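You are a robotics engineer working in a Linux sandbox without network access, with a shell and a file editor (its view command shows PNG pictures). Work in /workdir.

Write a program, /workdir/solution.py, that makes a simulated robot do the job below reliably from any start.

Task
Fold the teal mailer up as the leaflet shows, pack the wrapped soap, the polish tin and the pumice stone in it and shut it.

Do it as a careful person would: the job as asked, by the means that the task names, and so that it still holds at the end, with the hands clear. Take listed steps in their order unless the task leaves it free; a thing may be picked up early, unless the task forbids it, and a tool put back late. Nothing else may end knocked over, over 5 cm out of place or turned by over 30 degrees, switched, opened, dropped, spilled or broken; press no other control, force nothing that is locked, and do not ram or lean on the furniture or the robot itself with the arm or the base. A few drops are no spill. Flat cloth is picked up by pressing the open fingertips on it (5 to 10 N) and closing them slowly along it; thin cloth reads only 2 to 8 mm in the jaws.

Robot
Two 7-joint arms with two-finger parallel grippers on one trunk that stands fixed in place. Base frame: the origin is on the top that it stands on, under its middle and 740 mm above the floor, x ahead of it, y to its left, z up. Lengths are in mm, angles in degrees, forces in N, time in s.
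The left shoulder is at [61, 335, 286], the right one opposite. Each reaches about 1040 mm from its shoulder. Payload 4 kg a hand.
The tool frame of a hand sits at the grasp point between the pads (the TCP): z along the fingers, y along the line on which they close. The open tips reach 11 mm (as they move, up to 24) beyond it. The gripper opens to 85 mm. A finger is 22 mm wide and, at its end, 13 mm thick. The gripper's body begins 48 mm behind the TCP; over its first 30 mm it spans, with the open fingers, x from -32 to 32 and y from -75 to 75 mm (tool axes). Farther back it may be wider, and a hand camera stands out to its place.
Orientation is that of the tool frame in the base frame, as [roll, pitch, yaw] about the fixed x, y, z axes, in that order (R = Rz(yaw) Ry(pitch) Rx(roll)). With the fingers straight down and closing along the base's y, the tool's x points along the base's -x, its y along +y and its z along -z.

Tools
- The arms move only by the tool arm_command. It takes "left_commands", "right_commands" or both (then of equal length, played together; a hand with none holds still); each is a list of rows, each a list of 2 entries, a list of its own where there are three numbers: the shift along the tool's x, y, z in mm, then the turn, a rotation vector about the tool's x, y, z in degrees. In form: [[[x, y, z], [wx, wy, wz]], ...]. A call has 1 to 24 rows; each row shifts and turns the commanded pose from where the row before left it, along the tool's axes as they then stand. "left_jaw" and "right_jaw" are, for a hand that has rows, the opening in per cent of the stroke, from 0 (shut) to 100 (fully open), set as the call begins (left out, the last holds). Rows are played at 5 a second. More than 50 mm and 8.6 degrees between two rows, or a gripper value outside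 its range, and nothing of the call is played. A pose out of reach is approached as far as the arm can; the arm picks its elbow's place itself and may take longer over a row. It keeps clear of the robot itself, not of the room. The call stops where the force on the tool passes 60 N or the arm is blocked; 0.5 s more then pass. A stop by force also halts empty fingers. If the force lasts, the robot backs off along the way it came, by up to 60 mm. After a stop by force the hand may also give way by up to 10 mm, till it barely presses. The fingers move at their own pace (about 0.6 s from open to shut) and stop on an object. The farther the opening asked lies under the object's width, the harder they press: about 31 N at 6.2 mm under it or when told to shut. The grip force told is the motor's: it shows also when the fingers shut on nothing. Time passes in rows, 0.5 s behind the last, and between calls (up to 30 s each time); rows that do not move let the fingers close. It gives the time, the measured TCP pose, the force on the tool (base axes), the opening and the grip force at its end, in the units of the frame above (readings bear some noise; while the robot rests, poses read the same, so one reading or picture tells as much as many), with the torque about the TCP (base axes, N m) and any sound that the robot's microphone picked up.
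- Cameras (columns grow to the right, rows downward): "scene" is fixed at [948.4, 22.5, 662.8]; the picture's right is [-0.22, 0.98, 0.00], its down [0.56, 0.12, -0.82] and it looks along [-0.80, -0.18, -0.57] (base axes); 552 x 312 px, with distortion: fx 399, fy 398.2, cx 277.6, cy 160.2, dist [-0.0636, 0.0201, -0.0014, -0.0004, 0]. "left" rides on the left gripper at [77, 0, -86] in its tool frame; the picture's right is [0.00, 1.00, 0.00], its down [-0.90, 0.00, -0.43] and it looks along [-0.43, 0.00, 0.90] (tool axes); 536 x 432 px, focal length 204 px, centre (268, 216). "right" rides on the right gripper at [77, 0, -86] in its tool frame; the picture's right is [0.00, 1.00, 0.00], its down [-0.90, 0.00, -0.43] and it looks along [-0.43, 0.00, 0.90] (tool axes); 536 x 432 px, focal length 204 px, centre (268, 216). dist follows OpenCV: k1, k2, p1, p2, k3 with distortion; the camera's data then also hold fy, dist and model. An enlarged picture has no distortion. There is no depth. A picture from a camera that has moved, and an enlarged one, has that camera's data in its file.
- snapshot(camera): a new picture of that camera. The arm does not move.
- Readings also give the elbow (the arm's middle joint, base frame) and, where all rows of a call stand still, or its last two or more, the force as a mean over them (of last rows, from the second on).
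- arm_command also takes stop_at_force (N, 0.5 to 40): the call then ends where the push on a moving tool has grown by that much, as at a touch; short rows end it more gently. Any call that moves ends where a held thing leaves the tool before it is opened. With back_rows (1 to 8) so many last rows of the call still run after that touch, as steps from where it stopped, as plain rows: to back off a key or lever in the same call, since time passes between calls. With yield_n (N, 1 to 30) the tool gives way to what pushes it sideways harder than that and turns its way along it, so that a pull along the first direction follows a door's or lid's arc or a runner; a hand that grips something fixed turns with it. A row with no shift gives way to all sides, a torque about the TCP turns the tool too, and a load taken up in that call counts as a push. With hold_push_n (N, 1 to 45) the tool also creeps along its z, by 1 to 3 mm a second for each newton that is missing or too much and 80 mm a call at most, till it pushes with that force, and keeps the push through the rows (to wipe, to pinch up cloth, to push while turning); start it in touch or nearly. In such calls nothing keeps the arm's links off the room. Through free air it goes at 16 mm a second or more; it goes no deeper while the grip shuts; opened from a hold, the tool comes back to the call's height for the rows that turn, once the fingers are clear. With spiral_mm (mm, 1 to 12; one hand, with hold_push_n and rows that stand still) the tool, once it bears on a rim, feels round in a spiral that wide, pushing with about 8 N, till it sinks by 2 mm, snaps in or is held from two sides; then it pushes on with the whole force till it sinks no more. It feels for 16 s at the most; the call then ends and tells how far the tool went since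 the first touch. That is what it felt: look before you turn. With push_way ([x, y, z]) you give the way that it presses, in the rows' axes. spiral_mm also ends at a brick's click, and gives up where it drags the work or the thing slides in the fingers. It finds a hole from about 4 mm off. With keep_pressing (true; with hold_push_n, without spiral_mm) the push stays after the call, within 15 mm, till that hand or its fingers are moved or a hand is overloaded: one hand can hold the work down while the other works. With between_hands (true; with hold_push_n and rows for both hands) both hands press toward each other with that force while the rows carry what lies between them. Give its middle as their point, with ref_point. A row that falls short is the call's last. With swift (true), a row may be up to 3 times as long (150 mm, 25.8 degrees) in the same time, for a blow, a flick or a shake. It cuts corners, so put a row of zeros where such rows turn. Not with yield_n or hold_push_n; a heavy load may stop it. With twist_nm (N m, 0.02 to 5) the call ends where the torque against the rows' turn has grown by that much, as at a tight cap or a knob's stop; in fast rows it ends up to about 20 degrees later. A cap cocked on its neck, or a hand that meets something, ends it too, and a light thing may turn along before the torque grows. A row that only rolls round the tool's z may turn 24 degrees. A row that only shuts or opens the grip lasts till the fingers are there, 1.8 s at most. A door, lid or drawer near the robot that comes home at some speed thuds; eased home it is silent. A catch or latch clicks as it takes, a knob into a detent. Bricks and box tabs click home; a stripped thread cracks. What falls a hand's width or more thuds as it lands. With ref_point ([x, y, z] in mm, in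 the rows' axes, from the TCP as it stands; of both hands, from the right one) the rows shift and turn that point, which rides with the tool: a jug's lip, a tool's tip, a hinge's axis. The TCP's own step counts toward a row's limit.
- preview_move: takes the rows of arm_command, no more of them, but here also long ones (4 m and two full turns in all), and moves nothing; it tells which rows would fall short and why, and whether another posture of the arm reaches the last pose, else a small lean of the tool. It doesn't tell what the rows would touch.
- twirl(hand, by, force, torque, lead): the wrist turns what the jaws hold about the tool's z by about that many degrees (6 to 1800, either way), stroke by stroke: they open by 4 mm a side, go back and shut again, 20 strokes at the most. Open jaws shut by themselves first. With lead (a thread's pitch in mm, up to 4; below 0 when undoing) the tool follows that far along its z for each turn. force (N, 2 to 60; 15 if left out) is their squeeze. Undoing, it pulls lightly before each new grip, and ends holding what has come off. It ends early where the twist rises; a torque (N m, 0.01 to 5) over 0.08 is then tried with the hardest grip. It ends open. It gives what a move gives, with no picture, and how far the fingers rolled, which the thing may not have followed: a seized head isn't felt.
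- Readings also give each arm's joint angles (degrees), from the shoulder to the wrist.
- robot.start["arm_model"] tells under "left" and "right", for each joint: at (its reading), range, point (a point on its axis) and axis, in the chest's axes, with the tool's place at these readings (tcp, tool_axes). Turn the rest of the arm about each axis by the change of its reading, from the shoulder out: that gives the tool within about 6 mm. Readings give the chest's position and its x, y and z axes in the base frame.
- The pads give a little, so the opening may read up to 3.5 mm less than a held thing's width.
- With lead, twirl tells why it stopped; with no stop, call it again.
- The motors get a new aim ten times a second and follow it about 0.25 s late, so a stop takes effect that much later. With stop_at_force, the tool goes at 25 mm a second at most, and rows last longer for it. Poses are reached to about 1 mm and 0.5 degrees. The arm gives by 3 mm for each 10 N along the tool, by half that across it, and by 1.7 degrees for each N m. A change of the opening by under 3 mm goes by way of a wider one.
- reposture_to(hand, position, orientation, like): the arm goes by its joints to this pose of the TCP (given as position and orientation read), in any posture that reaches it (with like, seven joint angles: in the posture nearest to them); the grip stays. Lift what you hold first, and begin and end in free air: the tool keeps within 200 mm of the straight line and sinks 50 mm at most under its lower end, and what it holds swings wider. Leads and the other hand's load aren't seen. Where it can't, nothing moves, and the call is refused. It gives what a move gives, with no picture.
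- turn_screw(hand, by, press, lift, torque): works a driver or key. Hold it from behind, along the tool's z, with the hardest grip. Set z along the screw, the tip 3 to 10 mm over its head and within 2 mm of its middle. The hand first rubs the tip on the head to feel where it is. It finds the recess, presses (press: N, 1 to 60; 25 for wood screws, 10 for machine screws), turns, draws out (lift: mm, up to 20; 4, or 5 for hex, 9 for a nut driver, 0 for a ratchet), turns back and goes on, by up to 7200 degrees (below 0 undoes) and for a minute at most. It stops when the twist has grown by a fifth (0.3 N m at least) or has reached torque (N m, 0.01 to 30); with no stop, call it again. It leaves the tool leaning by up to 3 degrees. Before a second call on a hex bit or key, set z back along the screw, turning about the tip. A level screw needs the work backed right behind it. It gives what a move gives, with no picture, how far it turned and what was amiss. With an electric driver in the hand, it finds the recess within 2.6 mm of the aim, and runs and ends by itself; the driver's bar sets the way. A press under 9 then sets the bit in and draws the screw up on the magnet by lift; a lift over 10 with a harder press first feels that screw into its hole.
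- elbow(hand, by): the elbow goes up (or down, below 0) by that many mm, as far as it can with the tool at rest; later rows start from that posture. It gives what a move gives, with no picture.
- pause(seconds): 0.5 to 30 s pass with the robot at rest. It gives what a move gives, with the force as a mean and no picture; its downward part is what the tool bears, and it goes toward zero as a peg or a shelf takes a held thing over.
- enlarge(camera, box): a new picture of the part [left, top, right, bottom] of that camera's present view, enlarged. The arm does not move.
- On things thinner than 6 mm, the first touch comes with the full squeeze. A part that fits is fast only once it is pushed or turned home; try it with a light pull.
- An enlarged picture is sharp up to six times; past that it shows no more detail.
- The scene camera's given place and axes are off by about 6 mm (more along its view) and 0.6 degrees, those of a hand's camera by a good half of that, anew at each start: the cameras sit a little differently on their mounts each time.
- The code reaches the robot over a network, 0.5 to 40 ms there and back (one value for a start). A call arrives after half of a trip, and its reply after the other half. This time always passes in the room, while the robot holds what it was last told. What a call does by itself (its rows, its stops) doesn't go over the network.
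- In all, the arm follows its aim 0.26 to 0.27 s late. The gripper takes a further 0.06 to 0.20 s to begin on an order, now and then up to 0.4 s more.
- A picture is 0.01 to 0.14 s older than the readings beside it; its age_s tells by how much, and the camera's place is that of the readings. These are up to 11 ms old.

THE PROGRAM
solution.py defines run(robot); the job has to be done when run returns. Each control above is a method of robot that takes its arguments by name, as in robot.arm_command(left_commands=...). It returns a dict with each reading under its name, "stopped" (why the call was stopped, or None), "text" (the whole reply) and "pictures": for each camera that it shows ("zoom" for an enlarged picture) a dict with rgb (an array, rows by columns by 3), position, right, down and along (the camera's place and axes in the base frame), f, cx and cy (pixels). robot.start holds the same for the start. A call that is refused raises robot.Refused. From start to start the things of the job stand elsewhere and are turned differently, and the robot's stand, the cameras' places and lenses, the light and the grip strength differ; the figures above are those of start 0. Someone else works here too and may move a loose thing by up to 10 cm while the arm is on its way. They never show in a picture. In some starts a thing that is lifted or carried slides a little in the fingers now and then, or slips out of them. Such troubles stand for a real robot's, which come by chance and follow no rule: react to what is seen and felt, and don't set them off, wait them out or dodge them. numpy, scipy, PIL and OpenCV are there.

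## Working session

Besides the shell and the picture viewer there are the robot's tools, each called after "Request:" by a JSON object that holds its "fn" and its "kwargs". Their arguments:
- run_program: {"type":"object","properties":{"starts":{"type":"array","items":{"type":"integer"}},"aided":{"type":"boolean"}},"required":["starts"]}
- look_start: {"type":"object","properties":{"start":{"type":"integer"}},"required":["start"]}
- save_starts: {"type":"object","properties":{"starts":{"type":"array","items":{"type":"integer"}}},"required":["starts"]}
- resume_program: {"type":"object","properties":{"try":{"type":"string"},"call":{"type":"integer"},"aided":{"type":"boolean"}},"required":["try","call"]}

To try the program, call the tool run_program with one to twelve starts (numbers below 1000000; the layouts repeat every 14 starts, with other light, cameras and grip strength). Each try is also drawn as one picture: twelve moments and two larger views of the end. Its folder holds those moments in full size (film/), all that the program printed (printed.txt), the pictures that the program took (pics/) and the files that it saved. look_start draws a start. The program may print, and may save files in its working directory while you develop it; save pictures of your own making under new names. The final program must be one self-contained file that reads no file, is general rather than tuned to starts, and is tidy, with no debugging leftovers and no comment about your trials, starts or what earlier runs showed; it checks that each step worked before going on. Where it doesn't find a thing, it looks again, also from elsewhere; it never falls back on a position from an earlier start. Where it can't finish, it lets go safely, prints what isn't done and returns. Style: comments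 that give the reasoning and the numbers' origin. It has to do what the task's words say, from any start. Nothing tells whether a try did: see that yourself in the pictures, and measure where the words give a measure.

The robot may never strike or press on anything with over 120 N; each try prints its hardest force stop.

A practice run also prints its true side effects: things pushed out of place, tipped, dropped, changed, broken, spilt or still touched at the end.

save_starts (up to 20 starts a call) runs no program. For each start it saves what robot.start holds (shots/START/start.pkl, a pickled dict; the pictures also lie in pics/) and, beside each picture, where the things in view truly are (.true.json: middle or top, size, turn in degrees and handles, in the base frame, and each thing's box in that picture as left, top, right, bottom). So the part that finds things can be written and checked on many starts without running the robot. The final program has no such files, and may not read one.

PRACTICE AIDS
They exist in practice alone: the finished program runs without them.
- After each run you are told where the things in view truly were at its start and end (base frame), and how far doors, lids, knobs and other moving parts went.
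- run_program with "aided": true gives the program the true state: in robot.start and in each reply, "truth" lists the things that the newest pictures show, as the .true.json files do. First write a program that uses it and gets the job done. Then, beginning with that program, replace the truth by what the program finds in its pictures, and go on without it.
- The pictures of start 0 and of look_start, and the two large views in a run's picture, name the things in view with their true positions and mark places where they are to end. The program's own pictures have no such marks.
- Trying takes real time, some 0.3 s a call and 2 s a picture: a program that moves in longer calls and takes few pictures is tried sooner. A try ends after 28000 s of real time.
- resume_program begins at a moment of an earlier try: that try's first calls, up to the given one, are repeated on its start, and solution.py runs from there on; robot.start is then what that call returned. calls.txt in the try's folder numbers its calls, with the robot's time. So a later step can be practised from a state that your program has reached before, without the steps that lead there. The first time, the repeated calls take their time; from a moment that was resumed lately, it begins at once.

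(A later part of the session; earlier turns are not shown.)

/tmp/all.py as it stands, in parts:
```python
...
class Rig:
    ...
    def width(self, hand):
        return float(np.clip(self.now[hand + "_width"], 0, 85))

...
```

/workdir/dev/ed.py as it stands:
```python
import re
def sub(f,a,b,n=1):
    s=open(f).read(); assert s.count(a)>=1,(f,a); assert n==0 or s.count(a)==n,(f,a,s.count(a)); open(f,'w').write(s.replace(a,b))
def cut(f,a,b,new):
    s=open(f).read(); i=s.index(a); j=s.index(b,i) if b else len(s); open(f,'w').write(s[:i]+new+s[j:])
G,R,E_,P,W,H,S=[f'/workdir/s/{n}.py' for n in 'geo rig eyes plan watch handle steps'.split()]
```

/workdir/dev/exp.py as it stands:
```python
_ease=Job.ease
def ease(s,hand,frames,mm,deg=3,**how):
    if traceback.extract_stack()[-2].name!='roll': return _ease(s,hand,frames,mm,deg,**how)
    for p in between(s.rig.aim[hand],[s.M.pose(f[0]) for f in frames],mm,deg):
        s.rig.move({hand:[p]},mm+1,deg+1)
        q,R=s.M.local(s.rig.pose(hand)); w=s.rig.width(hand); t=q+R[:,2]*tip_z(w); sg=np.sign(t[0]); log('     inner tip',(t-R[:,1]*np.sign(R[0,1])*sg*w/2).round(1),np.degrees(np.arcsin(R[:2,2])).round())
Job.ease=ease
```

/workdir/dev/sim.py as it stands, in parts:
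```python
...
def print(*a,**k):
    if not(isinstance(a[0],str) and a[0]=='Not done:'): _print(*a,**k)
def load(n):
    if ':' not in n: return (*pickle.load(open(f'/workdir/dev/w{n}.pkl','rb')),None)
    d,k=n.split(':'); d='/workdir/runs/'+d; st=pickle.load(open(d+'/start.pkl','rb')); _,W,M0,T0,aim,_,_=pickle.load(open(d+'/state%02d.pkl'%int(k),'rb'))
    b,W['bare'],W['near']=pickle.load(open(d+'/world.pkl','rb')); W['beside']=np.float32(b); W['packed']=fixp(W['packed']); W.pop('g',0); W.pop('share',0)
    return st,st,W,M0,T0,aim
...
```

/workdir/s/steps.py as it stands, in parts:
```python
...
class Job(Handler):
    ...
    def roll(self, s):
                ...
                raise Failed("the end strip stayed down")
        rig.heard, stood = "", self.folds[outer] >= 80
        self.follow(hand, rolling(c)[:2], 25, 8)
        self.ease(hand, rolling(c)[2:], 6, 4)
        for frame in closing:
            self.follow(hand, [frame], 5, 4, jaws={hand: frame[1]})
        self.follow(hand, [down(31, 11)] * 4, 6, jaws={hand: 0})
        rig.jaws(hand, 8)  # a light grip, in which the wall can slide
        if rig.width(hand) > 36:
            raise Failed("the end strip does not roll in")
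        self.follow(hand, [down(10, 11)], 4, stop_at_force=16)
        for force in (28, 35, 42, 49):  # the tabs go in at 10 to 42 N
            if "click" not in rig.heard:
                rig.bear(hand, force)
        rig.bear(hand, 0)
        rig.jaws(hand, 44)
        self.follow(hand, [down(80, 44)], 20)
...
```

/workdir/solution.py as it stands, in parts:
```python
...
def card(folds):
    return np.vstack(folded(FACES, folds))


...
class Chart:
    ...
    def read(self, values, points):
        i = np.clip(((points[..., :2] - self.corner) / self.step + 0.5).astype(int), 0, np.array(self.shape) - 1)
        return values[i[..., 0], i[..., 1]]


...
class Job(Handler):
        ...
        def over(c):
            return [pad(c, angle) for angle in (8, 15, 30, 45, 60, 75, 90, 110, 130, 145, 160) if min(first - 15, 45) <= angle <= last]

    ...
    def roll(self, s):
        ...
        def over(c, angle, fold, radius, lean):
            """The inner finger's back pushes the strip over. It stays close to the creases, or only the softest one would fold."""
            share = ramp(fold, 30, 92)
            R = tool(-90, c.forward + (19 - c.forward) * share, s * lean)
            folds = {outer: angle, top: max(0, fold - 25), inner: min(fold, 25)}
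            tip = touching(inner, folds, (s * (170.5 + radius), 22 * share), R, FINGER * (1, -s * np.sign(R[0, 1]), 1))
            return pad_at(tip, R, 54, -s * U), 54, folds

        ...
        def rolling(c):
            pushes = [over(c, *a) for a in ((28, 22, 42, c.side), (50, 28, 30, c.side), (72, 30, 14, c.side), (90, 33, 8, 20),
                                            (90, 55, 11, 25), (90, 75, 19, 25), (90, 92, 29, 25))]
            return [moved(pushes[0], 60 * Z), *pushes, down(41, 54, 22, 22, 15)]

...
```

```bash
cd /workdir; W=140 ./lg 078_start1 8 | grep -A1 " ease " | grep -v "^--" | paste - - | sed 's/(rF[^)]*)//; s/ ease//' | cut -c1-150 | tail -32
```

```text
327 438s L[226,2,52] F[0,0,0] w54.3  [1,-1],-0.2 row=48 	 inner tip [199.8 0.6 58.5] [-15. 15.]
328 438s L[221,2,56] F[0,0,1] w54.3  [1,-1],-0.2 row=50 	 inner tip [195.2 0.4 62.6] [-15. 15.]
329 439s L[217,2,59] F[0,0,0] w54.3  [1,-1],-0.2 	 inner tip [190.6 0.6 65.3] [-15. 15.]
330 440s L[213,2,62] F[0,1,0] w54.3  [1,-1],-0.2 row=44 	 inner tip [186.6 0.7 68.9] [-15. 15.]
331 441s L[209,2,66] F[0,0,0] w54.3  [1,-1],-0.2 row=47 	 inner tip [182.5 0.3 72.6] [-15. 15.]
332 441s L[204,3,69] F[1,-1,-1] w54.3  [1,-1],-0.2 row=49 	 inner tip [177.9 1. 76. ] [-15. 15.]
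333 442s L[200,2,72] F[0,0,-1] w54.3  [1,-1],-0.2 row=52 	 inner tip [174. 0.6 79. ] [-15. 15.]
334 443s L[195,2,73] F[0,0,0] w54.3  [1,-1],-0.2 row=54 	 inner tip [168.8 0.4 79.5] [-15. 15.]
335 444s L[190,2,73] F[0,1,0] w54.3  [1,-1],-0.2 row=57 	 inner tip [163.3 0.6 80. ] [-15. 15.]
336 444s L[184,3,73] F[0,0,0] w54.3  [1,-1],-0.2 row=59 	 inner tip [157.9 0.8 79.9] [-15. 15.]
337 445s L[179,2,75] F[0,0,0] w54.3  [1,-1],-0.2 row=62 	 inner tip [152.3 0.4 81.2] [-15. 15.]
338 446s L[173,2,75] F[1,0,0] w54.3  [1,-1],-0.2 row=65 	 inner tip [146.8 0.6 81.3] [-15. 15.]
339 446s L[168,2,75] F[0,0,0] w54.3  [1,-1],-0.2 row=69 	 inner tip [141.9 0.3 82. ] [-15. 15.]
340 447s L[163,2,75] F[0,0,0] w54.3  [1,-1],-0.2 row=72 	 inner tip [136.9 0.4 81.8] [-15. 15.]
341 448s L[158,3,76] F[2,0,-2] w54.3  [1,-1],-0.2 row=76 	 inner tip [131.3 1. 82.2] [-15. 15.]
342 449s L[152,3,75] F[2,1,2] w54.8  [1,-1],0.8 row=80 	 inner tip [125.3 0.9 82.5] [-16. 14.]
343 449s L[147,3,74] F[1,-1,-1] w54.4  [1,-1],-0.2 row=83 	 inner tip [121.2 1.4 81.7] [-17. 14.]
344 450s L[141,4,73] F[0,1,0] w54.4  [1,-1],-0.2 row=86 	 inner tip [115.3 1.7 81.4] [-18. 14.]
345 451s L[136,4,72] F[0,0,0] w54.4  [1,-1],-0.2 row=90 	 inner tip [110. 2.1 80.7] [-19. 15.]
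346 452s L[130,4,72] F[3,0,0] w54.4  [1,-1],-0.2 rwt=6 riw=23 	 inner tip [104.8 1.4 81.1] [-20. 14.]
347 452s L[126,6,71] F[3,0,1] w54.6  [1,0],0.8 riw=25 	 inner tip [101. 2.8 81. ] [-21. 15.]
348 453s L[123,10,71] F[1,-1,1] w55.1  [0,1],0.8 rwt=10 riw=29 	 inner tip [97.7 6.8 81.1] [-23. 15.]
349 454s L[120,12,70] F[2,-1,2] w55.5  [0,1],0.8 	 inner tip [94.5 8.4 81.4] [-25. 15.]
350 455s L[115,14,70] F[2,-3,4] w56.0  [0,1],1.8 rwt=12 riw=32 	 inner tip [89.7 10.1 80.9] [-25. 15.]
351 455s L[111,16,69] F[2,-2,2] w56.4  [-1,1],1.8 riw=34 rfe=92 	 inner tip [85.4 12.7 80.4] [-25. 16.]
352 456s L[107,18,68] F[2,-2,4] w56.9  [-1,2],1.8 riw=36 	 inner tip [81.2 14.7 79.8] [-25. 16.]
353 457s L[102,21,66] F[1,-1,6] w57.8  [-1,2],1.8 rwt=14 	 inner tip [76. 17.3 77.8] [-25. 17.]
354 458s L[98,23,64] F[2,-2,4] w57.9  [-1,2],1.8 	 inner tip [71.8 18.9 75.8] [-25. 17.]
355 458s L[94,25,62] F[2,-2,4] w58.8  [-1,2],1.8 riw=35 	 inner tip [67.3 21.5 73.3] [-25. 17.]
356 459s L[91,26,59] F[3,1,5] w58.8  [-1,2],1.8 rwt=16 riw=38 	 inner tip [63.7 22.2 70. ] [-24. 18.]
357 460s L[87,26,56] F[4,0,3] w59.2  [0,1],0.8 rwt=21 	 inner tip [59.6 22.1 66.8] [-23. 20.]
358 461s L[84,27,54] F[4,1,3] w59.2  [0,1],0.8 rwt=28 rfe=95 	 inner tip [56.4 22.4 63.7] [-22. 21.]
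```

```bash
cd /workdir; W=150 ./lg 078_start1 9 | grep -A1 " ease " | grep -v "^--" | paste - - | sed 's/(rF[^)]*)//; s/ ease//' | cut -c1-150 | tail -16
```

```text
473 580s L[148,0,76] F[1,0,0] w53.4  [0,-1],-0.4 rwt=54 row=60 	 inner tip [121.8 0.1 80.2] [-10. 0.]
474 581s L[142,0,73] F[0,1,1] w53.4  [0,-1],-0.4 rwt=56 riw=21 row=62 	 inner tip [115.8 0.3 78.9] [-13. 0.]
475 582s L[135,0,71] F[1,0,1] w53.4  [0,-1],-0.4 row=66 	 inner tip [109.6 0.4 78.5] [-16. 0.]
476 582s L[129,1,69] F[1,0,1] w53.4  [0,-1],-0.4 rwt=58 row=68 	 inner tip [104. 0.5 78.3] [-20. 1.]
477 583s L[126,4,68] F[1,-1,2] w53.4  [0,-1],-0.4 rwt=61 riw=23 	 inner tip [100.7 3.1 77.2] [-21. 3.]
478 584s L[122,6,66] F[1,-1,2] w53.4  [-1,-1],-0.4 row=70 	 inner tip [97.4 5. 76.7] [-23. 5.]
479 585s L[118,10,65] F[-1,-1,1] w54.1  [-1,-1],0.6 rwt=64 	 inner tip [93.2 8.6 76.4] [-25. 7.]
480 586s L[115,12,65] F[1,-1,2] w54.1  [-1,-1],0.6 row=73 	 inner tip [90. 10.4 76.2] [-25. 9.]
481 586s L[110,15,64] F[0,0,2] w54.1  [-1,-1],0.6 rwt=66 riw=25 row=75 	 inner tip [85.9 12.6 75.2] [-25. 10.]
482 587s L[106,18,64] F[0,-2,1] w54.1  [-1,-1],0.6 row=76 	 inner tip [81.4 15.1 74.8] [-25. 12.]
483 588s L[103,20,62] F[0,-1,1] w54.1  [-1,-1],0.6 rwt=69 	 inner tip [78. 17.4 72.8] [-25. 14.]
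484 588s L[97,23,59] F[0,-1,1] w54.1  [-1,-1],0.6 rwt=72 riw=27 row=80 	 inner tip [72.9 19.9 69.8] [-25. 15.]
485 589s L[93,25,57] F[1,0,1] w54.1  [-1,-1],0.6 row=83 	 inner tip [68.8 21.1 68. ] [-25. 17.]
486 590s L[90,24,55] F[1,0,1] w54.1  [-1,-1],-0.4 rwt=74 row=84 	 inner tip [65.1 20.7 65.3] [-24. 18.]
487 591s L[86,24,53] F[0,-1,2] w54.1  [-1,-1],0.6 rwt=72 riw=31 rbe=97 row=88 	 inner tip [61. 20.8 62.5] [-23. 19.]
488 591s L[81,24,50] F[1,-1,2] w54.1  [-1,-1],0.6 rwt=70 riw=34 rbe=103 row=90 	 inner tip [56.3 19.9 59.8] [-22. 20.]
```

```bash
cd /workdir; python3 - <<'E'
exec(open('dev/ed.py').read())
sub(S,'''((28, 22, 42, c.side), (50, 28, 30, c.side), (72, 30, 14, c.side), (90, 33, 8, 20),
                                            (90, 55, 11, 25), (90, 75, 19, 25), (90, 92, 29, 25))]''','''((28, 22, 42, c.side), (50, 28, 38, c.side), (72, 30, 34, c.side), (90, 33, 32, 20),
                                            (90, 55, 32, 25), (90, 75, 33, 25), (90, 92, 35, 25))]''')
sub(S,'''The inner finger's back pushes the strip over. It stays close to the creases, or only the softest one would fold.''','''The inner finger's back pushes the strip over, far enough from the creases not to dig into the card.''')
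E
./b 077_start1 8 4 2>/dev/null; cat dev/exp.py >> solution.py
```

```text
runs/077_start1 call 266
built
```

Request:
{"fn": "resume_program", "kwargs": {"try": "077_start1", "call": 266, "aided": true}}

```text
start 1: the program ran to its end; ended at 497 s after 129 calls; force stops 0; side effects: none; picture: runs/079_start1/film.png
truly, at the start (base frame, mm): teal mailer middle [216.0, -78.0, 2.0], turned 75.0 degrees; wrapped soap middle [289.0, 247.0, 9.0], turned -180.0 degrees; teal mailer inside top [212.0, -77.0, 3.0], turned 75.0 degrees; polish tin middle [178.0, 314.0, 9.0], turned -1.0 degrees; pumice stone middle [111.0, 192.0, 9.0], turned 139.0 degrees; teal mailer right front ear middle [331.0, 21.0, 2.0], turned to -0.0 degrees (shut 90.0, open 0.0); teal mailer right outer wall middle [250.0, 52.0, 2.0], turned to -0.0 degrees (shut 90.0, open 0.0); teal mailer front wall middle [299.0, -100.0, 2.0], turned to 0.0 degrees (shut 90.0, open 0.0); teal mailer right wall top middle [259.0, 84.0, 2.0], turned to 0.0 degrees (shut 90.0, open 0.0); teal mailer right inner wall middle [268.0, 116.0, 2.0], turned to 0.0 degrees (shut 90.0, open 0.0); terminal cap middle [295.0, 450.0, 13.0], turned 90.0 degrees; terminal cap middle [295.0, 395.0, 13.0], turned 90.0 degrees; brass thumb nut middle [295.0, 515.0, 18.0], turned 90.0 degrees; teal mailer right back ear middle [165.0, 65.0, 2.0], turned to 0.0 degrees (shut 90.0, open 0.0); heating element middle [155.0, 395.0, 68.0], turned 90.0 degrees; clamp bar middle [232.0, 423.0, 14.0], turned 90.0 degrees
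truly, at the end (base frame, mm): teal mailer middle [263.0, -148.0, 2.0], turned 90.0 degrees; wrapped soap middle [289.0, 247.0, 9.0], turned -180.0 degrees; teal mailer inside top [259.0, -148.0, 3.0], turned 90.0 degrees; polish tin middle [178.0, 314.0, 9.0], turned -1.0 degrees; pumice stone middle [111.0, 192.0, 9.0], turned 139.0 degrees; rail post middle [135.0, -902.0, 87.0], turned 90.0 degrees; rail post middle [135.0, -962.0, 87.0], turned 90.0 degrees; drainer frame middle [225.0, -700.0, 20.0], turned 90.0 degrees; cloth rail middle [70.0, -700.0, 19.0], turned 90.0 degrees; teal mailer right wall top middle [262.0, -48.0, 63.0], turned to 85.2 degrees (shut 90.0, open 0.0); teal mailer right outer wall middle [262.0, -44.0, 32.0], turned to 89.5 degrees (shut 90.0, open 0.0); teal mailer right inner wall middle [262.0, -52.0, 33.0], turned to 94.1 degrees (shut 90.0, open 0.0); teal mailer front wall middle [319.0, -148.0, 32.0], turned to 90.1 degrees (shut 90.0, open 0.0); teal mailer right lid wing middle [165.0, -34.0, 106.0], turned to 0.1 degrees (shut 90.0, open 0.0); tall peg middle [160.0, -495.0, 59.0], turned 90.0 degrees; tall peg middle [225.0, -495.0, 59.0], turned 90.0 degrees
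truly, parts that move: teal mailer right front ear turns from 90 (shut) to 0 (open) degrees: -0 at the start, -0 to 91.6 on the way, 89.5 at the end; teal mailer right outer wall turns from 90 (shut) to 0 (open) degrees: -0 at the start, -0.1 to 90.5 on the way, 89.5 at the end; teal mailer front wall turns from 90 (shut) to 0 (open) degrees: 0 at the start, 0 to 91 on the way, 90.1 at the end; teal mailer right wall top turns from 90 (shut) to 0 (open) degrees: 0 at the start, -0.9 to 86.4 on the way, 85.2 at the end; teal mailer right inner wall turns from 90 (shut) to 0 (open) degrees: 0 at the start, 0 to 127.1 on the way, 94.1 at the end; teal mailer right back ear turns from 90 (shut) to 0 (open) degrees: 0 at the start, 0 to 92.4 on the way, 89.5 at the end; teal mailer left front ear turns from 90 (shut) to 0 (open) degrees: -26.4 at the start, -26.7 to -26.4 on the way, -26.7 at the end; teal mailer left outer wall turns from 90 (shut) to 0 (open) degrees: 0.1 at the start, 0.1 to 0.4 on the way, 0.2 at the end
Not done: fold the second front ear, fold the second back ear, roll the second side wall, pack the wrapped soap, push the wrapped soap aside, pack the polish tin, push the polish tin aside, pack the pumice stone, fold the first wing, fold the second wing, fold the tuck flap, shut the lid
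calls 395 pics 12 t 497 cpu 5
```

```bash
cd /workdir; W=140 ./lg 079_start1 8 | grep -A1 " ease " | grep -v "^--" | paste - - | sed 's/(rF[^)]*)//; s/ ease//' | cut -c1-150 | tail -18;  W=140 ./lg 079_start1 8 | tail -32 | grep -v "inner tip"
```

```text
337 446s L[146,2,94] F[0,0,0] w54.3  [0,-1],-0.4 riw=21 rwt=4 row=79 	 inner tip [119.8 0.7 101.2] [-16. 15.]
338 447s L[141,3,93] F[1,1,0] w54.3  [0,-1],0.6 row=82 	 inner tip [114.7 1.1 100.3] [-16. 14.]
339 447s L[134,4,92] F[2,0,0] w54.3  [0,-1],-0.4 row=85 	 inner tip [108.1 1.8 99.8] [-17. 15.]
340 448s L[129,4,92] F[1,1,0] w54.3  [0,-1],-0.4 row=88 	 inner tip [102.8 1.9 100.2] [-18. 14.]
341 449s L[123,4,92] F[1,0,0] w54.3  [0,-1],-0.4 riw=23 row=90 	 inner tip [ 97.2 2.1 100. ] [-19. 14.]
342 450s L[117,4,91] F[0,0,-1] w54.3  [0,-1],0.6 riw=28 rwt=8 	 inner tip [91.2 2. 99.8] [-19. 15.]
343 450s L[113,6,89] F[1,0,2] w54.9  [0,-1],0.6 riw=31 	 inner tip [87.2 3.7 98.4] [-21. 15.]
344 451s L[109,8,86] F[1,1,2] w54.9  [0,-1],0.6 riw=34 rwt=12 	 inner tip [83.4 5.3 96.1] [-22. 15.]
345 452s L[105,11,83] F[1,0,1] w54.2  [0,-1],0.6 rwt=13 riw=37 	 inner tip [80.5 7.8 93.7] [-24. 15.]
346 453s L[101,12,81] F[1,0,3] w54.2  [0,-1],0.6 rwt=16 riw=40 	 inner tip [76.5 9.2 91.8] [-25. 15.]
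347 453s L[98,15,77] F[1,-1,2] w55.3  [0,0],0.6 rwt=19 riw=45 	 inner tip [72.8 11.6 88. ] [-25. 16.]
348 454s L[95,18,74] F[0,-2,3] w55.3  [0,0],0.6 rwt=22 riw=48 	 inner tip [70. 14.2 84.6] [-25. 16.]
349 455s L[92,21,70] F[1,0,2] w55.3  [0,0],0.6 rwt=26 riw=51 	 inner tip [67. 17.1 81.1] [-25. 16.]
350 456s L[91,22,66] F[0,-1,2] w55.3  [0,0],0.6 rwt=27 riw=56 	 inner tip [65.7 18.1 77. ] [-25. 17.]
351 456s L[89,24,62] F[0,-1,2] w55.3  [0,0],0.6 riw=60 	 inner tip [63.7 20.8 73.2] [-25. 17.]
352 457s L[87,26,59] F[0,0,2] w55.3  [0,0],0.6 rwt=30 riw=64 	 inner tip [61.9 22.6 69.5] [-25. 17.]
353 458s L[83,26,55] F[0,-1,2] w55.3  [0,0],0.6 riw=70 	 inner tip [58. 22.1 65.4] [-23. 19.]
354 458s L[81,25,51] F[1,0,2] w55.3  [0,-1],0.6 riw=75 	 inner tip [55.2 21.6 60.8] [-22. 21.]
355 460s roll L[85,26,41] F[0,0,1] w43.9 (rF[-1,0,6]) [0,-1],0.6 rwt=28 riw=101 
356 461s roll L[89,27,35] F[0,0,1] w34.1 (rF[1,0,5]) [0,-1],0.6 riw=119 rwt=25 rbe=89 
357 462s roll L[94,28,33] F[-1,-2,4] w22.8 (rF[1,0,7]) [1,-1],0.6 riw=127 rwt=31 
358 463s roll L[98,29,32] F[-4,0,2] w14.9 (rF[1,0,6]) [1,0],0.6 riw=122 rwt=47 
359 464s roll L[99,30,31] F[2,1,-1] w10.6 [0,0],0.6 riw=125 rwt=51 STOP stopped in row 1 (left hand): the held thing left the tool 
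360 465s roll (lF[4,-1,0]) R[-67,-57,24] F[-4,0,6] w3.4 [0,-1],0.6 riw=123 rwt=56 
361 466s roll L[101,28,31] F[3,1,0] w9.2 (rF[-3,-1,5]) [0,-1],-0.4 
362 468s roll L[100,28,31] F[4,1,0] w10.5 (rF[-1,0,4]) [1,-1],-0.4 
363 470s roll L[100,27,17] F[2,1,2] w9.5 [0,-1],-0.4 riw=121 rwt=58 STOP stopped in row 6 (left hand): the force on the tool changed by as m
364 470s bear L[100,27,17] F[8,1,16] w9.5 [0,-1],-0.4 
365 471s bear L[100,27,16] F[8,0,22] w9.2 [0,-1],-0.4 riw=119 rwt=60 
366 472s bear L[100,27,15] F[8,1,26] w9.2 [0,-1],-0.4 riw=116 rwt=64 bw=82 
367 473s bear L[100,27,15] F[11,2,30] w9.2 [0,-1],-0.4 riw=114 rwt=66 
368 473s bear L[100,26,14] F[12,1,32] w9.2 [0,-1],-0.4 riw=110 rwt=70 
369 474s bear L[100,26,14] F[10,3,36] w9.2 [0,-1],-0.4 riw=106 rwt=74 
370 475s bear L[99,26,13] F[11,4,37] w9.5 [0,-1],0.6 riw=101 rwt=79 
371 476s bear L[100,25,12] F[3,0,2] w9.5 [-1,-1],-0.4 riw=99 rwt=81 bw=83 : click,click STOP stopped in row 1 (left hand): the held thing le
372 476s bear (lF[2,0,4]) R[-68,-58,24] F[-4,-1,1] w2.7 [-1,-1],-0.4 
373 477s bear L[99,26,12] F[9,3,40] w9.2 (rF[-4,-2,0]) [-1,-2],0.6 riw=94 rwt=86 
374 478s bear L[99,26,12] F[5,3,22] w9.6 [-1,-2],0.6 
375 479s bear L[99,26,13] F[3,0,10] w9.6 [-1,-1],0.6 
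376 479s bear L[100,27,14] F[1,0,5] w9.6 (rF[-3,-1,2]) [-1,-1],0.6,tilt1 
377 480s bear L[100,27,15] F[1,1,3] w9.6 [0,0],-0.4,tilt1 
378 481s bear L[100,27,15] F[1,-1,2] w9.6 [0,0],0.6,tilt1 
379 482s roll L[100,27,17] F[0,0,3] w44.1 [0,-1],-0.4 
380 484s roll L[84,28,80] F[0,0,0] w44.1 [0,-1],-0.4 
 look#382 [ 259.6 -149.1 90.2] [1,-3],-0.2 share 0.82 fw=92/90 rfe=93/90 lfe=-27/-27 bw=87/84 rbe=93/89 lbe=-22/-21 l=-37/-32 row=90/90 rwt=
387 elbow left [39,29,15,75,-8,77,-54] 
388 489s let_go R[-67,-60,26] F[0,1,0] w44.2 [1,-3],-0.2 
389 490s let_go R[-83,-60,85] F[-1,0,0] w44.2 [1,-3],-0.2 
392 elbow right [-66,29,16,75,-8,76,6] 
395 elbow right [-66,29,16,75,-8,76,6] 
```

```bash
cd /workdir; for f in runs/07[0-9]*/log.txt; do awk -v f=${f:5:11} '/^===/{r=($0~/roll the/); k=$2; d=0} r&&/ roll /&&/STOP.*changed by as much/&&!d{match($0,/ w[0-9.]+/); printf "%s:%s%s  ", f,k,substr($0,RSTART,RLENGTH); d=1}' $f; done; echo; W=150 ./lg 075_start14 12 | tail -32 | head -24
```

```text
070_start32:8 w11.9  070_start32:11 w9.8  070_start36:8 w9.2  070_start36:12 w9.6  071_start14:9 w9.8  071_start14:12 w9.6  071_start21:8 w9.7  071_start21:11 w9.6  075_start13:11 w9.5  075_start14:9 w9.1  075_start14:12 w9.3  076_start5/:8 w9.3  076_start6/:10 w9.7  076_start6/:13 w9.6  077_start1/:8 w35.6  077_start1/:12 w35.6  077_start1/:13 w9.9  077_start10:8 w35.7  077_start10:9 w9.6  077_start10:13 w9.7  077_start16:9 w11.7  077_start16:16 w17.6  078_start1/:8 w35.8  079_start1/:8 w9.5  
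 plan 0.61 at [279.6 -37.5 91.2] stay right [for=15 sid=15] hold [u=100.3 v=0 cam=-90 for=0 sid=0] 0.4s
 look#565 [280.1 -38.6 91.4] [2,-1],-0.4 share 0.79 lfe=93/94 bw=85/84 lbe=93/94 l=-32/-31 0.2s
566 764s roll (lF[1,-1,13]) R[-215,-29,4] F[0,1,1] w54.3 [2,-1],-0.4 
567 765s bite (lF[2,-1,13]) R[-215,-29,4] F[0,0,0] w54.3 lean[ 5.2 14.9] [2,-1],-0.4 
568 767s bite (lF[2,0,13]) R[-204,-30,4] F[-6,-1,1] w54.8 lean[ 4.9 14.9] [2,-1],-0.4 
569 768s bite R[-203,-30,4] F[-2,1,0] w54.3 lean[ 5.3 15.1] [4,-1],-0.4 STOP stopped in row 3 (right hand): the held thing left the tool 
570 769s bite L[103,0,25] F[5,2,14] w9.5 lean[ 0.2 -0. ] [4,-1],-0.4 
571 770s bite (lF[6,4,15]) R[-202,-29,4] F[-9,0,1] w55.6 lean[ 5.3 14.8] [4,-1],-0.4 
572 776s bite (lF[6,3,17]) R[-183,-30,51] F[-6,-1,3] w55.3 lean[ 5.3 14.7] [4,-1],-0.4 liw=26 lwt=20 
573 777s bite (lF[6,3,17]) R[-179,-29,54] F[-4,-2,2] w54.6 lean[ 5.4 14.7] [4,-1],-0.4 liw=31 
574 778s roll (lF[5,4,17]) R[-212,-28,12] F[-1,0,0] w54.1 [4,-1],-0.4 liw=10 lwt=6 
575 781s roll (lF[5,2,16]) R[-189,-29,33] F[-7,1,4] w55.8 [4,-2],-0.4 liw=25 lwt=14 
576 786s roll (lF[4,2,12]) R[-78,-23,105] F[0,0,1] w54.6 [3,-1],-0.4 liw=29 lwt=21 low=69 
577 787s roll (lF[4,2,14]) R[-61,-21,105] F[0,0,2] w54.6 [3,-1],-0.4 liw=25 lwt=18 low=82 
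578 790s roll (lF[3,2,14]) R[-158,-29,68] F[0,1,0] w54.1 [2,-2],-0.4 liw=14 lwt=10 low=37 
579 792s roll (lF[3,1,15]) R[-243,2,97] F[0,1,0] w54.1 [2,-2],-0.4 
 look#581 [280.4 -37.3 91. ] [0,-2],-0.0 share 0.81 lfe=93/94 bw=85/84 lbe=93/94 l=-32/-31 low=37/37 lwt=10/10 liw=10/14 0.2s
582 793s roll (lF[2,3,14]) R[-243,1,36] F[0,0,0] w54.1 [0,-2],-0.0 
583 799s ease (lF[1,0,13]) R[-127,5,71] F[-2,0,1] w54.1 [0,-1],-0.0 liw=19 low=90 
584 802s ease (lF[1,1,8]) R[-82,24,53] F[-1,-1,3] w56.3 [0,0],-1.0 liw=26 
585 803s roll (lF[2,1,12]) R[-85,25,42] F[0,-1,2] w42.6 [0,0],-1.0 liw=39 
586 804s roll R[-90,26,37] F[1,0,0] w36.9 [-1,0],-1.0 liw=51 low=88 lbe=89 STOP stopped in row 4 (right hand): the held thing left the tool 
587 805s roll L[99,1,24] F[-3,1,11] w9.5 [-1,0],-1.0 lfe=92 
588 806s roll (lF[-2,0,7]) R[-89,27,35] F[0,-1,2] w34.3 [-1,0],-1.0 liw=53 
```

```bash
cd /workdir; python3 - <<'E'
exec(open('dev/ed.py').read())
sub(S,'if rig.width(hand) > 36:','if rig.width(hand) > 25:')
E
rm dev/exp.py; W=190 ./lg 077_start16 10 13 | grep -v "elbow\|bear\|reposture" | cut -c1-190
```

```text
=== 10 fold the second front ear call 815 t 1110 cpu 154
 plan 2.19 at [ 230.2 -142. 180.5] right [las=15 tur=-90 sid=0 ahe=0 for=0] hold [u=70 v=-56.5 cam=0 for=0 sid=0] 4.1s
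816 1118s let_go L[-68,-55,29] F[0,0,0] w44.0 [3,0],-0.6 
817 1120s let_go L[-68,-54,88] F[-1,0,0] w44.0 [3,0],-0.6 
 look#830 [ 226. -143.2 0.2] [1,-2],-0.2 share 0.86 lfe=-4/-10 bw=88/84 lbe=-13/-15 l=-30/-31 0.2s
831 1133s take L[-36,-57,86] F[0,0,1] w60.0 [1,-2],-0.2 
832 1134s take L[-35,-56,31] F[0,-1,0] w60.0 [1,-2],-0.2 
833 1136s take L[-35,-56,26] F[0,0,1] w2.8 [0,0],-0.2 
834 1141s bring L[64,-80,30] F[0,0,-2] w2.8 [39,-19],53.8,tilt1 
835 1147s bring L[144,-50,29] F[0,0,-1] w2.8 [79,-38],110.8,tilt1 
836 1149s bring L[160,-32,27] F[2,0,0] w2.8 [96,-47],134.8 
 look#838 [ 319.8 -193.2 136.3] [1,-3],-1.3 share 0.87 lfe=-4/-10 bw=88/84 lbe=-13/-15 l=-30/-31 0.2s
 plan 2.00 at [ 230.2 -142. 180.5] right [las=15 tur=-90 sid=0 ahe=0 for=0] hold [u=70 v=-56.5 cam=0 for=0 sid=0] 2.6s
839 1157s bring L[117,-43,27] F[0,-1,1] w2.8 [104,21],42.7 
 look#841 [ 230.3 -141.2 180.4] [0,-4],-1.4 share 0.87 lfe=-3/-10 bw=87/84 lbe=-14/-15 l=-31/-31 0.2s
 plan 1.28 at [ 230.3 -141.2 180.4] stay right [las=15 tur=-90 sid=0 ahe=0 for=0] hold [u=70 v=-56.5 cam=0 for=0 sid=0] 1.4s
842 1160s let_go L[-35,-60,29] F[0,-1,0] w44.4 [0,-3],-0.4 
843 1161s let_go L[-34,-59,89] F[0,1,0] w44.4 [0,-3],-0.4 
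 look#849 [ 229.8 -138.8 179.6] [0,-1],0.4 share 0.81 lfe=-3/-10 bw=86/84 lbe=-15/-15 l=-30/-31 0.2s
850 1168s take L[69,-58,86] F[0,-1,0] w59.9 [0,-1],0.4 
851 1170s take L[69,-57,32] F[0,0,0] w59.9 [0,-1],0.4 
852 1172s take L[69,-57,27] F[0,1,0] w2.8 [0,0],-0.6 
 look#864 [ 231.1 -141.6 180.1] [1,-3],-1.1 share 0.90 lfe=-5/-10 bw=83/84 lbe=-16/-15 l=-32/-31 0.2s
865 1191s ease (lF[4,3,11]) R[-67,-32,26] F[-2,-3,0] w0.0 [21,17],-16.1 lfe=3 
866 1194s fold_ear L[72,-56,25] F[4,2,12] w8.2 R[-67,-33,26] F[-2,-3,0] w0.0 [21,16],-15.1 
867 1196s fold_ear (lF[0,-1,10]) R[-132,-22,86] F[0,0,0] w0.0 [1,-2],-1.1 lfe=1 
 look#869 [ 231.1 -142.7 180.2] [1,-3],-1.2 share 0.89 lfe=29/1 bw=85/84 lbe=-15/-15 l=-33/-31 0.2s
FAILED it did not hold
870 1197s withdraw (lF[0,0,10]) R[-132,-23,85] F[0,0,0] w0.0 [1,-3],-1.2 
871 1200s withdraw (lF[0,-1,10]) R[-131,-24,146] F[1,0,0] w0.0 [1,-3],-1.2 
875 1204s let_go L[70,-62,27] F[1,0,1] w44.1 [1,-4],-1.2 
876 1205s let_go L[70,-62,87] F[0,-1,0] w44.1 [1,-4],-1.2 
 look#928 [ 229.6 -142.5 180.2] [0,-4],-1.2 share 0.82 lfe=4/1 bw=86/84 lbe=-13/-15 l=-31/-29 5.1s
=== 11 fold the second front ear call 928 t 1251 cpu 172
 plan 1.11 at [ 229.6 -142.5 180.2] stay right [las=15 tur=90 sid=0 ahe=0 for=0] hold [u=70 v=-56.5 cam=0 for=0 sid=0] 1.5s
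 look#940 [ 229.9 -140.5 179.4] [0,-2],-0.4 share 0.84 lfe=5/1 bw=85/84 lbe=-14/-15 l=-33/-29 0.1s
941 1269s take L[70,-55,86] F[1,0,0] w60.0 [0,-2],-0.4 
942 1270s take L[69,-55,31] F[0,0,0] w60.0 [0,-2],-0.4 
943 1272s take L[69,-55,25] F[0,0,-1] w3.1 [0,1],-0.4 
 look#951 [ 230.2 -146.7 179.9] [0,-3],-0.9 share 0.88 lfe=5/1 bw=84/84 lbe=-14/-15 l=-32/-29 0.1s
952 1285s ease (lF[3,4,7]) R[-65,-29,25] F[-2,-3,-1] w0.0 [23,18],-16.9,tilt1 lfe=4 
953 1288s fold_ear L[72,-56,24] F[4,4,7] w8.8 R[-65,-29,26] F[-3,-3,0] w0.0 [23,18],-16.9 
954 1291s fold_ear (lF[1,-1,9]) R[-129,-21,82] F[0,0,0] w0.0 [1,-2],-0.9 lfe=2 
 look#956 [ 230.2 -147.8 179.8] [1,-3],-0.8 share 0.91 lfe=29/2 bw=84/84 lbe=-15/-15 l=-32/-29 0.2s
FAILED it did not hold
957 1292s withdraw (lF[1,-1,8]) R[-129,-22,83] F[0,0,1] w0.0 [1,-3],-0.8 
958 1295s withdraw (lF[1,0,7]) R[-129,-22,144] F[1,1,0] w0.0 [1,-3],-0.8 
961 1298s let_go L[70,-61,24] F[0,1,0] w44.3 [1,-4],-0.8 
962 1299s let_go L[71,-63,85] F[-1,0,0] w44.3 [1,-4],-0.8 
 look#1018 [ 229.1 -147.6 180.3] [0,-4],-1.3 share 0.84 lfe=8/2 bw=86/84 lbe=-13/-15 l=-30/-29 5.3s
=== 12 fold the second front ear call 1018 t 1347 cpu 179
 plan 1.04 at [ 229.1 -147.6 180.3] stay right [las=15 tur=90 sid=0 ahe=0 for=-10] hold [u=70 v=-56.5 cam=0 for=0 sid=0] 1.4s
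 look#1029 [ 229.1 -146.2 179.6] [0,-2],-0.6 share 0.89 lfe=8/2 bw=84/84 lbe=-13/-15 l=-32/-29 0.1s
1030 1364s take L[69,-56,86] F[-1,-1,0] w60.1 [0,-2],-0.6 
1031 1365s take L[69,-54,32] F[1,0,0] w60.1 [0,-2],-0.6 
1032 1367s take L[69,-54,26] F[0,0,1] w2.7 [0,3],0.4 
 look#1041 [ 229.3 -151.9 180. ] [0,-3],0.0 share 0.90 lfe=7/2 bw=84/84 lbe=-14/-15 l=-31/-29 0.1s
1042 1381s ease (lF[7,2,12]) R[-65,-35,23] F[-2,-1,2] w0.0 [27,20],-20.0,tilt1 
1043 1384s fold_ear L[74,-56,25] F[6,3,9] w10.0 R[-64,-35,22] F[-2,-4,2] w0.0 [27,20],-19.0 
1044 1386s fold_ear (lF[1,-1,9]) R[-126,-24,82] F[-1,0,0] w0.0 [1,-1],-1.0 
 look#1046 [ 229.6 -152.8 179.8] [2,-2],-0.8 share 0.91 lfe=30/2 bw=84/84 lbe=-15/-15 l=-30/-29 0.2s
FAILED it did not hold
1047 1387s withdraw (lF[1,0,8]) R[-125,-26,82] F[1,0,0] w0.0 [1,-3],-0.8 
1048 1390s withdraw (lF[1,0,8]) R[-126,-23,142] F[0,1,0] w0.0 [1,-3],-0.8 
1051 1392s let_go L[70,-61,26] F[1,0,0] w44.0 [2,-5],-0.8 
1052 1394s let_go L[71,-61,87] F[0,0,0] w44.0 [2,-5],-0.8 
 look#1107 [ 228.3 -150.5 180.1] [0,-3],-1.1 share 0.81 lfe=24/2 bw=85/84 lbe=-12/-15 l=-29/-29 5.5s
=== 13 fold the second front ear call 1107 t 1441 cpu 187
 plan 0.91 at [ 228.3 -150.5 180.1] stay right [las=15 tur=-90 sid=15 ahe=0 for=0] hold [u=70 v=-56.5 cam=0 for=0 sid=0] 1.2s
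 look#1119 [ 228. -150.1 179.6] [0,-2],-0.6 share 0.88 lfe=23/2 bw=84/84 lbe=-13/-15 l=-31/-29 0.2s
1120 1457s take L[70,-56,86] F[0,0,-1] w60.0 [0,-2],-0.6 
1121 1459s take L[70,-57,31] F[-1,0,0] w60.0 [0,-2],-0.6 
1122 1461s take L[70,-57,26] F[-1,0,1] w2.8 [0,-1],0.4 
 look#1131 [ 229.4 -152.4 180. ] [1,-2],-1.0 share 0.86 lfe=22/2 bw=83/84 lbe=-14/-15 l=-30/-29 0.2s
1132 1475s ease (lF[1,-1,12]) R[-65,-32,23] F[0,0,-1] w0.0 [1,-1],-1.0 lfe=164 
1133 1478s fold_ear L[71,-59,25] F[1,0,12] w2.6 R[-65,-32,23] F[-1,1,0] w0.0 [0,-1],-1.0 
1134 1480s fold_ear (lF[1,-2,13]) R[-130,-23,84] F[1,-1,0] w0.0 [0,-1],-1.0 lfe=92 
 look#1136 [ 229. -153.1 180.3] [0,-2],-1.3 share 0.88 lfe=93/92 bw=85/84 lbe=-14/-15 l=-33/-29 0.2s
```

```bash
cd /workdir; python3 - <<'E'
import pickle
for n in (849,864,869,951,1041,1131,1136):
    T=pickle.load(open(f'runs/077_start16/look{n:04d}.pkl','rb'))['T']
    A={''.join(w[0] for w in k[12:].split()):t['now'] for k,t in T.items() if k.startswith('teal mailer ') and 'now' in t}
    print(n,{k:A[k] for k in('fw','lfe','low','lwt','liw','bw','row','rwt','riw')},T['teal mailer']['tilt'],T['teal mailer']['centre'],T['teal mailer left inner wall']['centre'],T['teal mailer left outer wall']['centre'],T['teal mailer left front ear']['centre'])
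E
grep -n " lfe=" runs/077_start16/log.txt | grep -v look | cut -c1-150 | head -20
```

```text
849 {'fw': 89.6, 'lfe': -10.0, 'low': 0.2, 'lwt': -0.0, 'liw': -0.0, 'bw': 83.7, 'row': 89.6, 'rwt': 84.0, 'riw': 95.3} 0 [230.0, -138.0, 2.0] [25.0, -144.0, 2.0] [364.0, -139.0, 2.0] [355.0, -78.0, 31.0]
864 {'fw': 89.9, 'lfe': -10.0, 'low': 0.2, 'lwt': -0.0, 'liw': -0.0, 'bw': 83.7, 'row': 89.6, 'rwt': 84.0, 'riw': 95.3} 0 [230.0, -139.0, 2.0] [431.0, -142.0, 2.0] [364.0, -141.0, 2.0] [355.0, -80.0, 31.0]
869 {'fw': 89.6, 'lfe': 1.1, 'low': 0.1, 'lwt': -0.0, 'liw': -0.0, 'bw': 83.6, 'row': 89.6, 'rwt': 84.0, 'riw': 95.3} 0 [230.0, -140.0, 2.0] [431.0, -142.0, 2.0] [364.0, -142.0, 2.0] [356.0, -85.0, 31.0]
951 {'fw': 89.7, 'lfe': 1.1, 'low': 0.0, 'lwt': -0.0, 'liw': -0.0, 'bw': 83.6, 'row': 89.6, 'rwt': 83.9, 'riw': 95.4} 0 [230.0, -144.0, 2.0] [431.0, -146.0, 2.0] [364.0, -145.0, 2.0] [355.0, -89.0, 31.0]
1041 {'fw': 89.6, 'lfe': 2.1, 'low': 0.0, 'lwt': -0.0, 'liw': -0.0, 'bw': 83.6, 'row': 89.6, 'rwt': 83.9, 'riw': 95.4} 0 [229.0, -149.0, 2.0] [430.0, -151.0, 2.0] [363.0, -150.0, 2.0] [354.0, -95.0, 31.0]
1131 {'fw': 89.8, 'lfe': 2.4, 'low': 0.0, 'lwt': -0.0, 'liw': -0.0, 'bw': 83.6, 'row': 89.6, 'rwt': 83.8, 'riw': 95.5} 0 [228.0, -150.0, 2.0] [430.0, -152.0, 2.0] [362.0, -151.0, 2.0] [354.0, -96.0, 31.0]
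1136 {'fw': 89.8, 'lfe': 91.6, 'low': 0.0, 'lwt': -0.0, 'liw': -0.0, 'bw': 83.6, 'row': 89.6, 'rwt': 83.8, 'riw': 95.5} 0 [229.0, -151.0, 2.0] [430.0, -153.0, 2.0] [363.0, -152.0, 2.0] [328.0, -120.0, 31.0]
75:113 122s fold_front L[71,-3,36] F[4,-9,10] w51.1 (rF[-4,1,44]) OFF[1, -9, 7] dM=[3, 1],-0.8 fw=141 rfe=-12 lfe=-12   
76:114 131s fold_front L[70,0,35] F[3,-7,9] w50.3 R[-19,24,4] F[-4,2,44] w0.0 dM=[3, 1],0.2 fw=145 rfe=-24 lfe=-24   
77:115 134s fold_front L[71,-49,102] F[0,0,0] w48.6 (rF[-5,1,44]) dM=[3, 1],0.2 fw=86 rfe=-10 lfe=-10   
673:865 1191s ease (lF[4,3,11]) R[-67,-32,26] F[-2,-3,0] w0.0 dM=[21, 17],-16.1 lfe=3   
675:867 1196s fold_ear (lF[0,-1,10]) R[-132,-22,86] F[0,0,0] w0.0 dM=[1, -2],-1.1 lfe=1   
727:952 1285s ease (lF[3,4,7]) R[-65,-29,25] F[-2,-3,-1] w0.0 dM=[23, 18],-16.9,tilt1 lfe=4   
729:954 1291s fold_ear (lF[1,-1,9]) R[-129,-21,82] F[0,0,0] w0.0 dM=[1, -2],-0.9 lfe=2   
842:1132 1475s ease (lF[1,-1,12]) R[-65,-32,23] F[0,0,-1] w0.0 dM=[1, -1],-1.0 lfe=164   
844:1134 1480s fold_ear (lF[1,-2,13]) R[-130,-23,84] F[1,-1,0] w0.0 dM=[0, -1],-1.0 lfe=92   
896:1197 1575s ease (lF[2,-1,12]) R[-82,23,50] F[-2,0,3] w61.5 dM=[1, -2],-1.0 lwt=29 liw=39 lfe=94   
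897:1198 1576s roll R[-83,24,44] F[0,0,4] w57.7 dM=[1, -2],-1.0 lwt=60 liw=34 lfe=92  STOP stopped in row 3 (right hand): the held thing left the tool
906:1206 1595s withdraw (lF[-2,1,10]) R[-102,21,59] F[5,-1,-1] w13.9 dM=[-3, -3],0.0 lwt=92 liw=42 lfe=90   
```

```bash
cd /workdir; for f in runs/07[0-7]*/log.txt; do awk -v f=${f:5:11} '/^===/{r=($0~/ ear /); n=$5" "$6} r&&/plan/{p=$0; sub(/.*hold /,"",p); sub(/\].*/,"",p); gsub(/cam=|for=|sid=|\[/,"",p)} r&&/ fold_ear L.* R/{l=$0; sub(/.*fold_ear /,"",l); gsub(/[LR]\[[^]]*\] /,"",l); sub(/, /,",",l); print f,n,p,"|",l}' $f; done | sort -k2,3 -s | cut -c1-130 | awk '{print}' | head -70
```

```text
070_start3/ first back u=-70 v=-56.5 180 0 0 | F[1,0,0] w0.3 F[0,0,12] w3.1 dM=[-1,0],0.4    
070_start32 first back u=-70 v=-56.5 180 0 0 | F[0,0,0] w0.0 F[-1,1,11] w2.7 dM=[1,-1],-0.1    
070_start36 first back u=-70 v=-56.5 180 0 0 | F[0,0,0] w0.1 F[0,0,13] w3.2 dM=[1,0],0.2    
071_start14 first back u=-70 v=-56.5 180 0 0 | F[-2,0,12] w2.8 F[1,0,0] w0.1 dM=[-2,0],-0.2    
071_start21 first back u=-70 v=-56.5 180 0 0 | F[0,0,10] w2.6 F[0,-1,1] w0.0 dM=[0,0],-0.2    
075_start13 first back u=-70 v=-56.5 180 0 0 | F[0,-1,0] w0.1 F[-2,1,13] w2.7 dM=[-1,-3],-0.1    
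075_start14 first back u=-70 v=-56.5 180 0 0 | F[2,1,9] w3.1 F[0,-1,0] w0.1 dM=[-1,0],0.0 bw=74   
076_start5/ first back u=-70 v=-56.5 180 0 0 | F[1,-1,1] w0.0 F[-1,1,8] w3.0 dM=[0,1],0.2    
076_start6/ first back u=-70 v=-56.5 0 0 0 | F[0,0,9] w2.6 F[1,-1,1] w0.1 dM=[0,0],1.0    
077_start1/ first back u=-70 v=-56.5 180 0 0 | F[0,-1,0] w0.0 F[0,0,14] w2.9 dM=[0,-3],-0.2    
077_start10 first back u=-70 v=-56.5 180 0 0 | F[0,0,1] w0.0 F[1,-1,9] w3.4 dM=[-1,0],0.2    
077_start16 first back u=-70 v=-56.5 180 0 -15 | F[1,0,11] w2.9 F[1,0,0] w0.0 dM=[0,2],-0.6    
077_start9/ first back u=-70 v=-56.5 180 0 0 | F[1,0,0] w0.0 F[-2,0,10] w3.0 dM=[0,-1],0.3    
070_start3/ first front u=-70 v=-56.5 180 0 0 | F[1,0,0] w0.3 F[-1,0,12] w2.6 dM=[-1,1],-0.5    
070_start32 first front u=-70 v=-56.5 180 0 0 | F[0,0,0] w0.0 F[-1,1,11] w3.2 dM=[0,-1],-0.1    
070_start36 first front u=-70 v=-56.5 180 0 0 | F[0,1,0] w0.1 F[0,0,8] w3.1 dM=[2,0],-0.7    
071_start14 first front u=-70 v=-56.5 180 0 0 | F[0,0,11] w3.1 F[0,0,0] w0.1 dM=[-2,-1],-0.6    
071_start21 first front u=-70 v=-56.5 180 0 0 | F[1,0,0] w0.0 F[0,-1,8] w3.0 dM=[-1,0],-0.2    
075_start13 first front u=-70 v=-56.5 180 0 0 | F[0,0,-1] w0.1 F[2,0,14] w3.3 dM=[-2,0],0.3    
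075_start14 first front u=-70 v=-56.5 180 0 0 | F[-1,-1,7] w3.0 F[1,1,0] w0.1 dM=[-2,-1],-0.1    
076_start5/ first front u=-70 v=-56.5 180 0 0 | F[1,1,0] w0.0 F[0,1,12] w3.4 dM=[0,0],-1.1    
076_start6/ first front u=-70 v=-56.5 180 0 0 | F[0,1,1] w0.0 F[0,0,12] w3.3 dM=[-1,2],-0.1    
077_start1/ first front u=-70 v=-56.5 180 0 0 | F[0,0,0] w0.0 F[-1,0,9] w2.9 dM=[1,-1],0.1    
077_start10 first front u=-70 v=-56.5 180 0 0 | F[-1,1,0] w0.0 F[0,0,10] w3.1 dM=[0,-1],0.3    
077_start16 first front u=-70 v=-56.5 180 0 15 | F[0,3,12] w2.7 F[0,0,-1] w0.0 dM=[-1,1],-0.5    
077_start9/ first front u=-70 v=-56.5 180 0 0 | F[0,1,0] w0.0 F[-1,0,10] w2.7 dM=[-1,-1],-0.6    
070_start3/ second back u=100.3 v=-20 -90 0 0 | F[1,0,12] w9.7 F[0,0,0] w0.0 dM=[0,0],-0.8    
070_start32 second back u=100.3 v=0 -90 0 0 | F[0,1,14] w9.8 F[0,1,1] w0.1 dM=[0,-5],-1.5    
070_start36 second back u=100.3 v=-20 -90 0 0 | F[0,-1,14] w9.7 F[0,-1,0] w0.1 dM=[-20,-7],-2.7    
070_start36 second back u=100.3 v=-20 -90 0 0 | F[-1,0,10] w9.6 F[0,-1,0] w0.1 dM=[1,2],-0.1    
071_start14 second back u=100.3 v=0 -90 0 0 | F[0,0,13] w9.6 F[0,0,-1] w0.0 dM=[0,-4],-0.1    
071_start21 second back u=100.3 v=0 -90 0 0 | F[-1,1,14] w9.5 F[0,-1,0] w0.0 dM=[1,-1],-0.6    
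075_start13 second back u=100.3 v=-20 -90 0 0 | F[0,0,13] w9.5 F[0,0,0] w0.2 dM=[0,-3],0.4    
075_start14 second back u=100.3 v=0 -90 0 0 | F[2,0,14] w9.5 F[0,-1,0] w0.0 dM=[0,-3],-0.4    
076_start5/ second back u=70 v=-56.5 0 0 0 | F[1,0,10] w3.1 F[0,0,-1] w0.0 dM=[3,0],-0.3    
076_start6/ second back u=100.3 v=-20 -90 0 0 | F[0,2,12] w9.7 F[0,-1,0] w0.1 dM=[1,1],0.1    
077_start1/ second back u=100.3 v=0 -90 0 0 | F[1,2,15] w9.6 F[0,0,0] w0.0 dM=[0,-1],-0.7    
077_start10 second back u=100.3 v=0 -90 0 0 | F[0,0,12] w9.5 F[0,-1,0] w0.1 dM=[-1,1],0.9    
077_start16 second back u=70 v=-56.5 0 0 0 | F[0,-1,11] w3.3 F[0,-1,0] w0.0 dM=[0,-1],-1.3    
077_start9/ second back u=100.3 v=0 -90 0 0 | F[0,-1,9] w9.6 F[0,-2,0] w0.0 dM=[0,-1],0.3    
070_start3/ second front u=100.3 v=-20 -90 0 0 | F[2,2,12] w9.7 F[1,1,2] w0.0 dM=[-1,-1],0.3    
070_start32 second front u=100.3 v=0 -90 0 0 | F[2,1,12] w9.8 F[-1,0,-1] w0.1 dM=[0,-1],-0.6    
070_start36 second front u=100.3 v=-20 -90 0 0 | F[0,0,8] w9.7 F[0,0,0] w0.1 dM=[3,0],-0.3    
071_start14 second front u=100.3 v=0 -90 0 0 | F[1,1,12] w9.6 F[-1,0,0] w0.0 dM=[0,-1],-0.8    
071_start21 second front u=100.3 v=0 -90 0 0 | F[1,1,14] w9.5 F[0,1,0] w0.0 dM=[-1,-1],0.4    
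075_start13 second front u=100.3 v=-20 -90 0 0 | F[1,2,12] w9.5 F[0,0,0] w0.2 dM=[0,0],-0.0    
075_start14 second front u=100.3 v=0 -90 0 0 | F[1,1,11] w9.5 F[0,1,-1] w0.0 dM=[1,-1],-0.9    
076_start5/ second front u=100.3 v=0 -90 0 0 | F[0,1,0] w0.0 F[1,2,14] w9.7 dM=[3,0],-0.7    
076_start6/ second front u=100.3 v=-20 -90 0 0 | F[1,3,11] w9.7 F[0,0,0] w0.1 dM=[1,2],-0.1    
077_start1/ second front u=100.3 v=0 -90 0 0 | F[0,1,12] w9.6 F[-1,2,0] w0.0 dM=[1,0],0.7    
077_start10 second front u=100.3 v=0 -90 0 0 | F[-1,3,19] w9.5 F[-1,1,-1] w0.1 dM=[1,0],0.7 lfe=165   
077_start16 second front u=70 v=-56.5 0 0 0 | F[4,2,12] w8.2 F[-2,-3,0] w0.0 dM=[21,16],-15.1    
077_start16 second front u=70 v=-56.5 0 0 0 | F[4,4,7] w8.8 F[-3,-3,0] w0.0 dM=[23,18],-16.9    
077_start16 second front u=70 v=-56.5 0 0 0 | F[6,3,9] w10.0 F[-2,-4,2] w0.0 dM=[27,20],-19.0    
077_start16 second front u=70 v=-56.5 0 0 0 | F[1,0,12] w2.6 F[-1,1,0] w0.0 dM=[0,-1],-1.0    
077_start9/ second front u=100.3 v=0 -90 0 0 | F[2,2,12] w9.6 F[0,0,0] w0.0 dM=[1,-1],-0.5    
```

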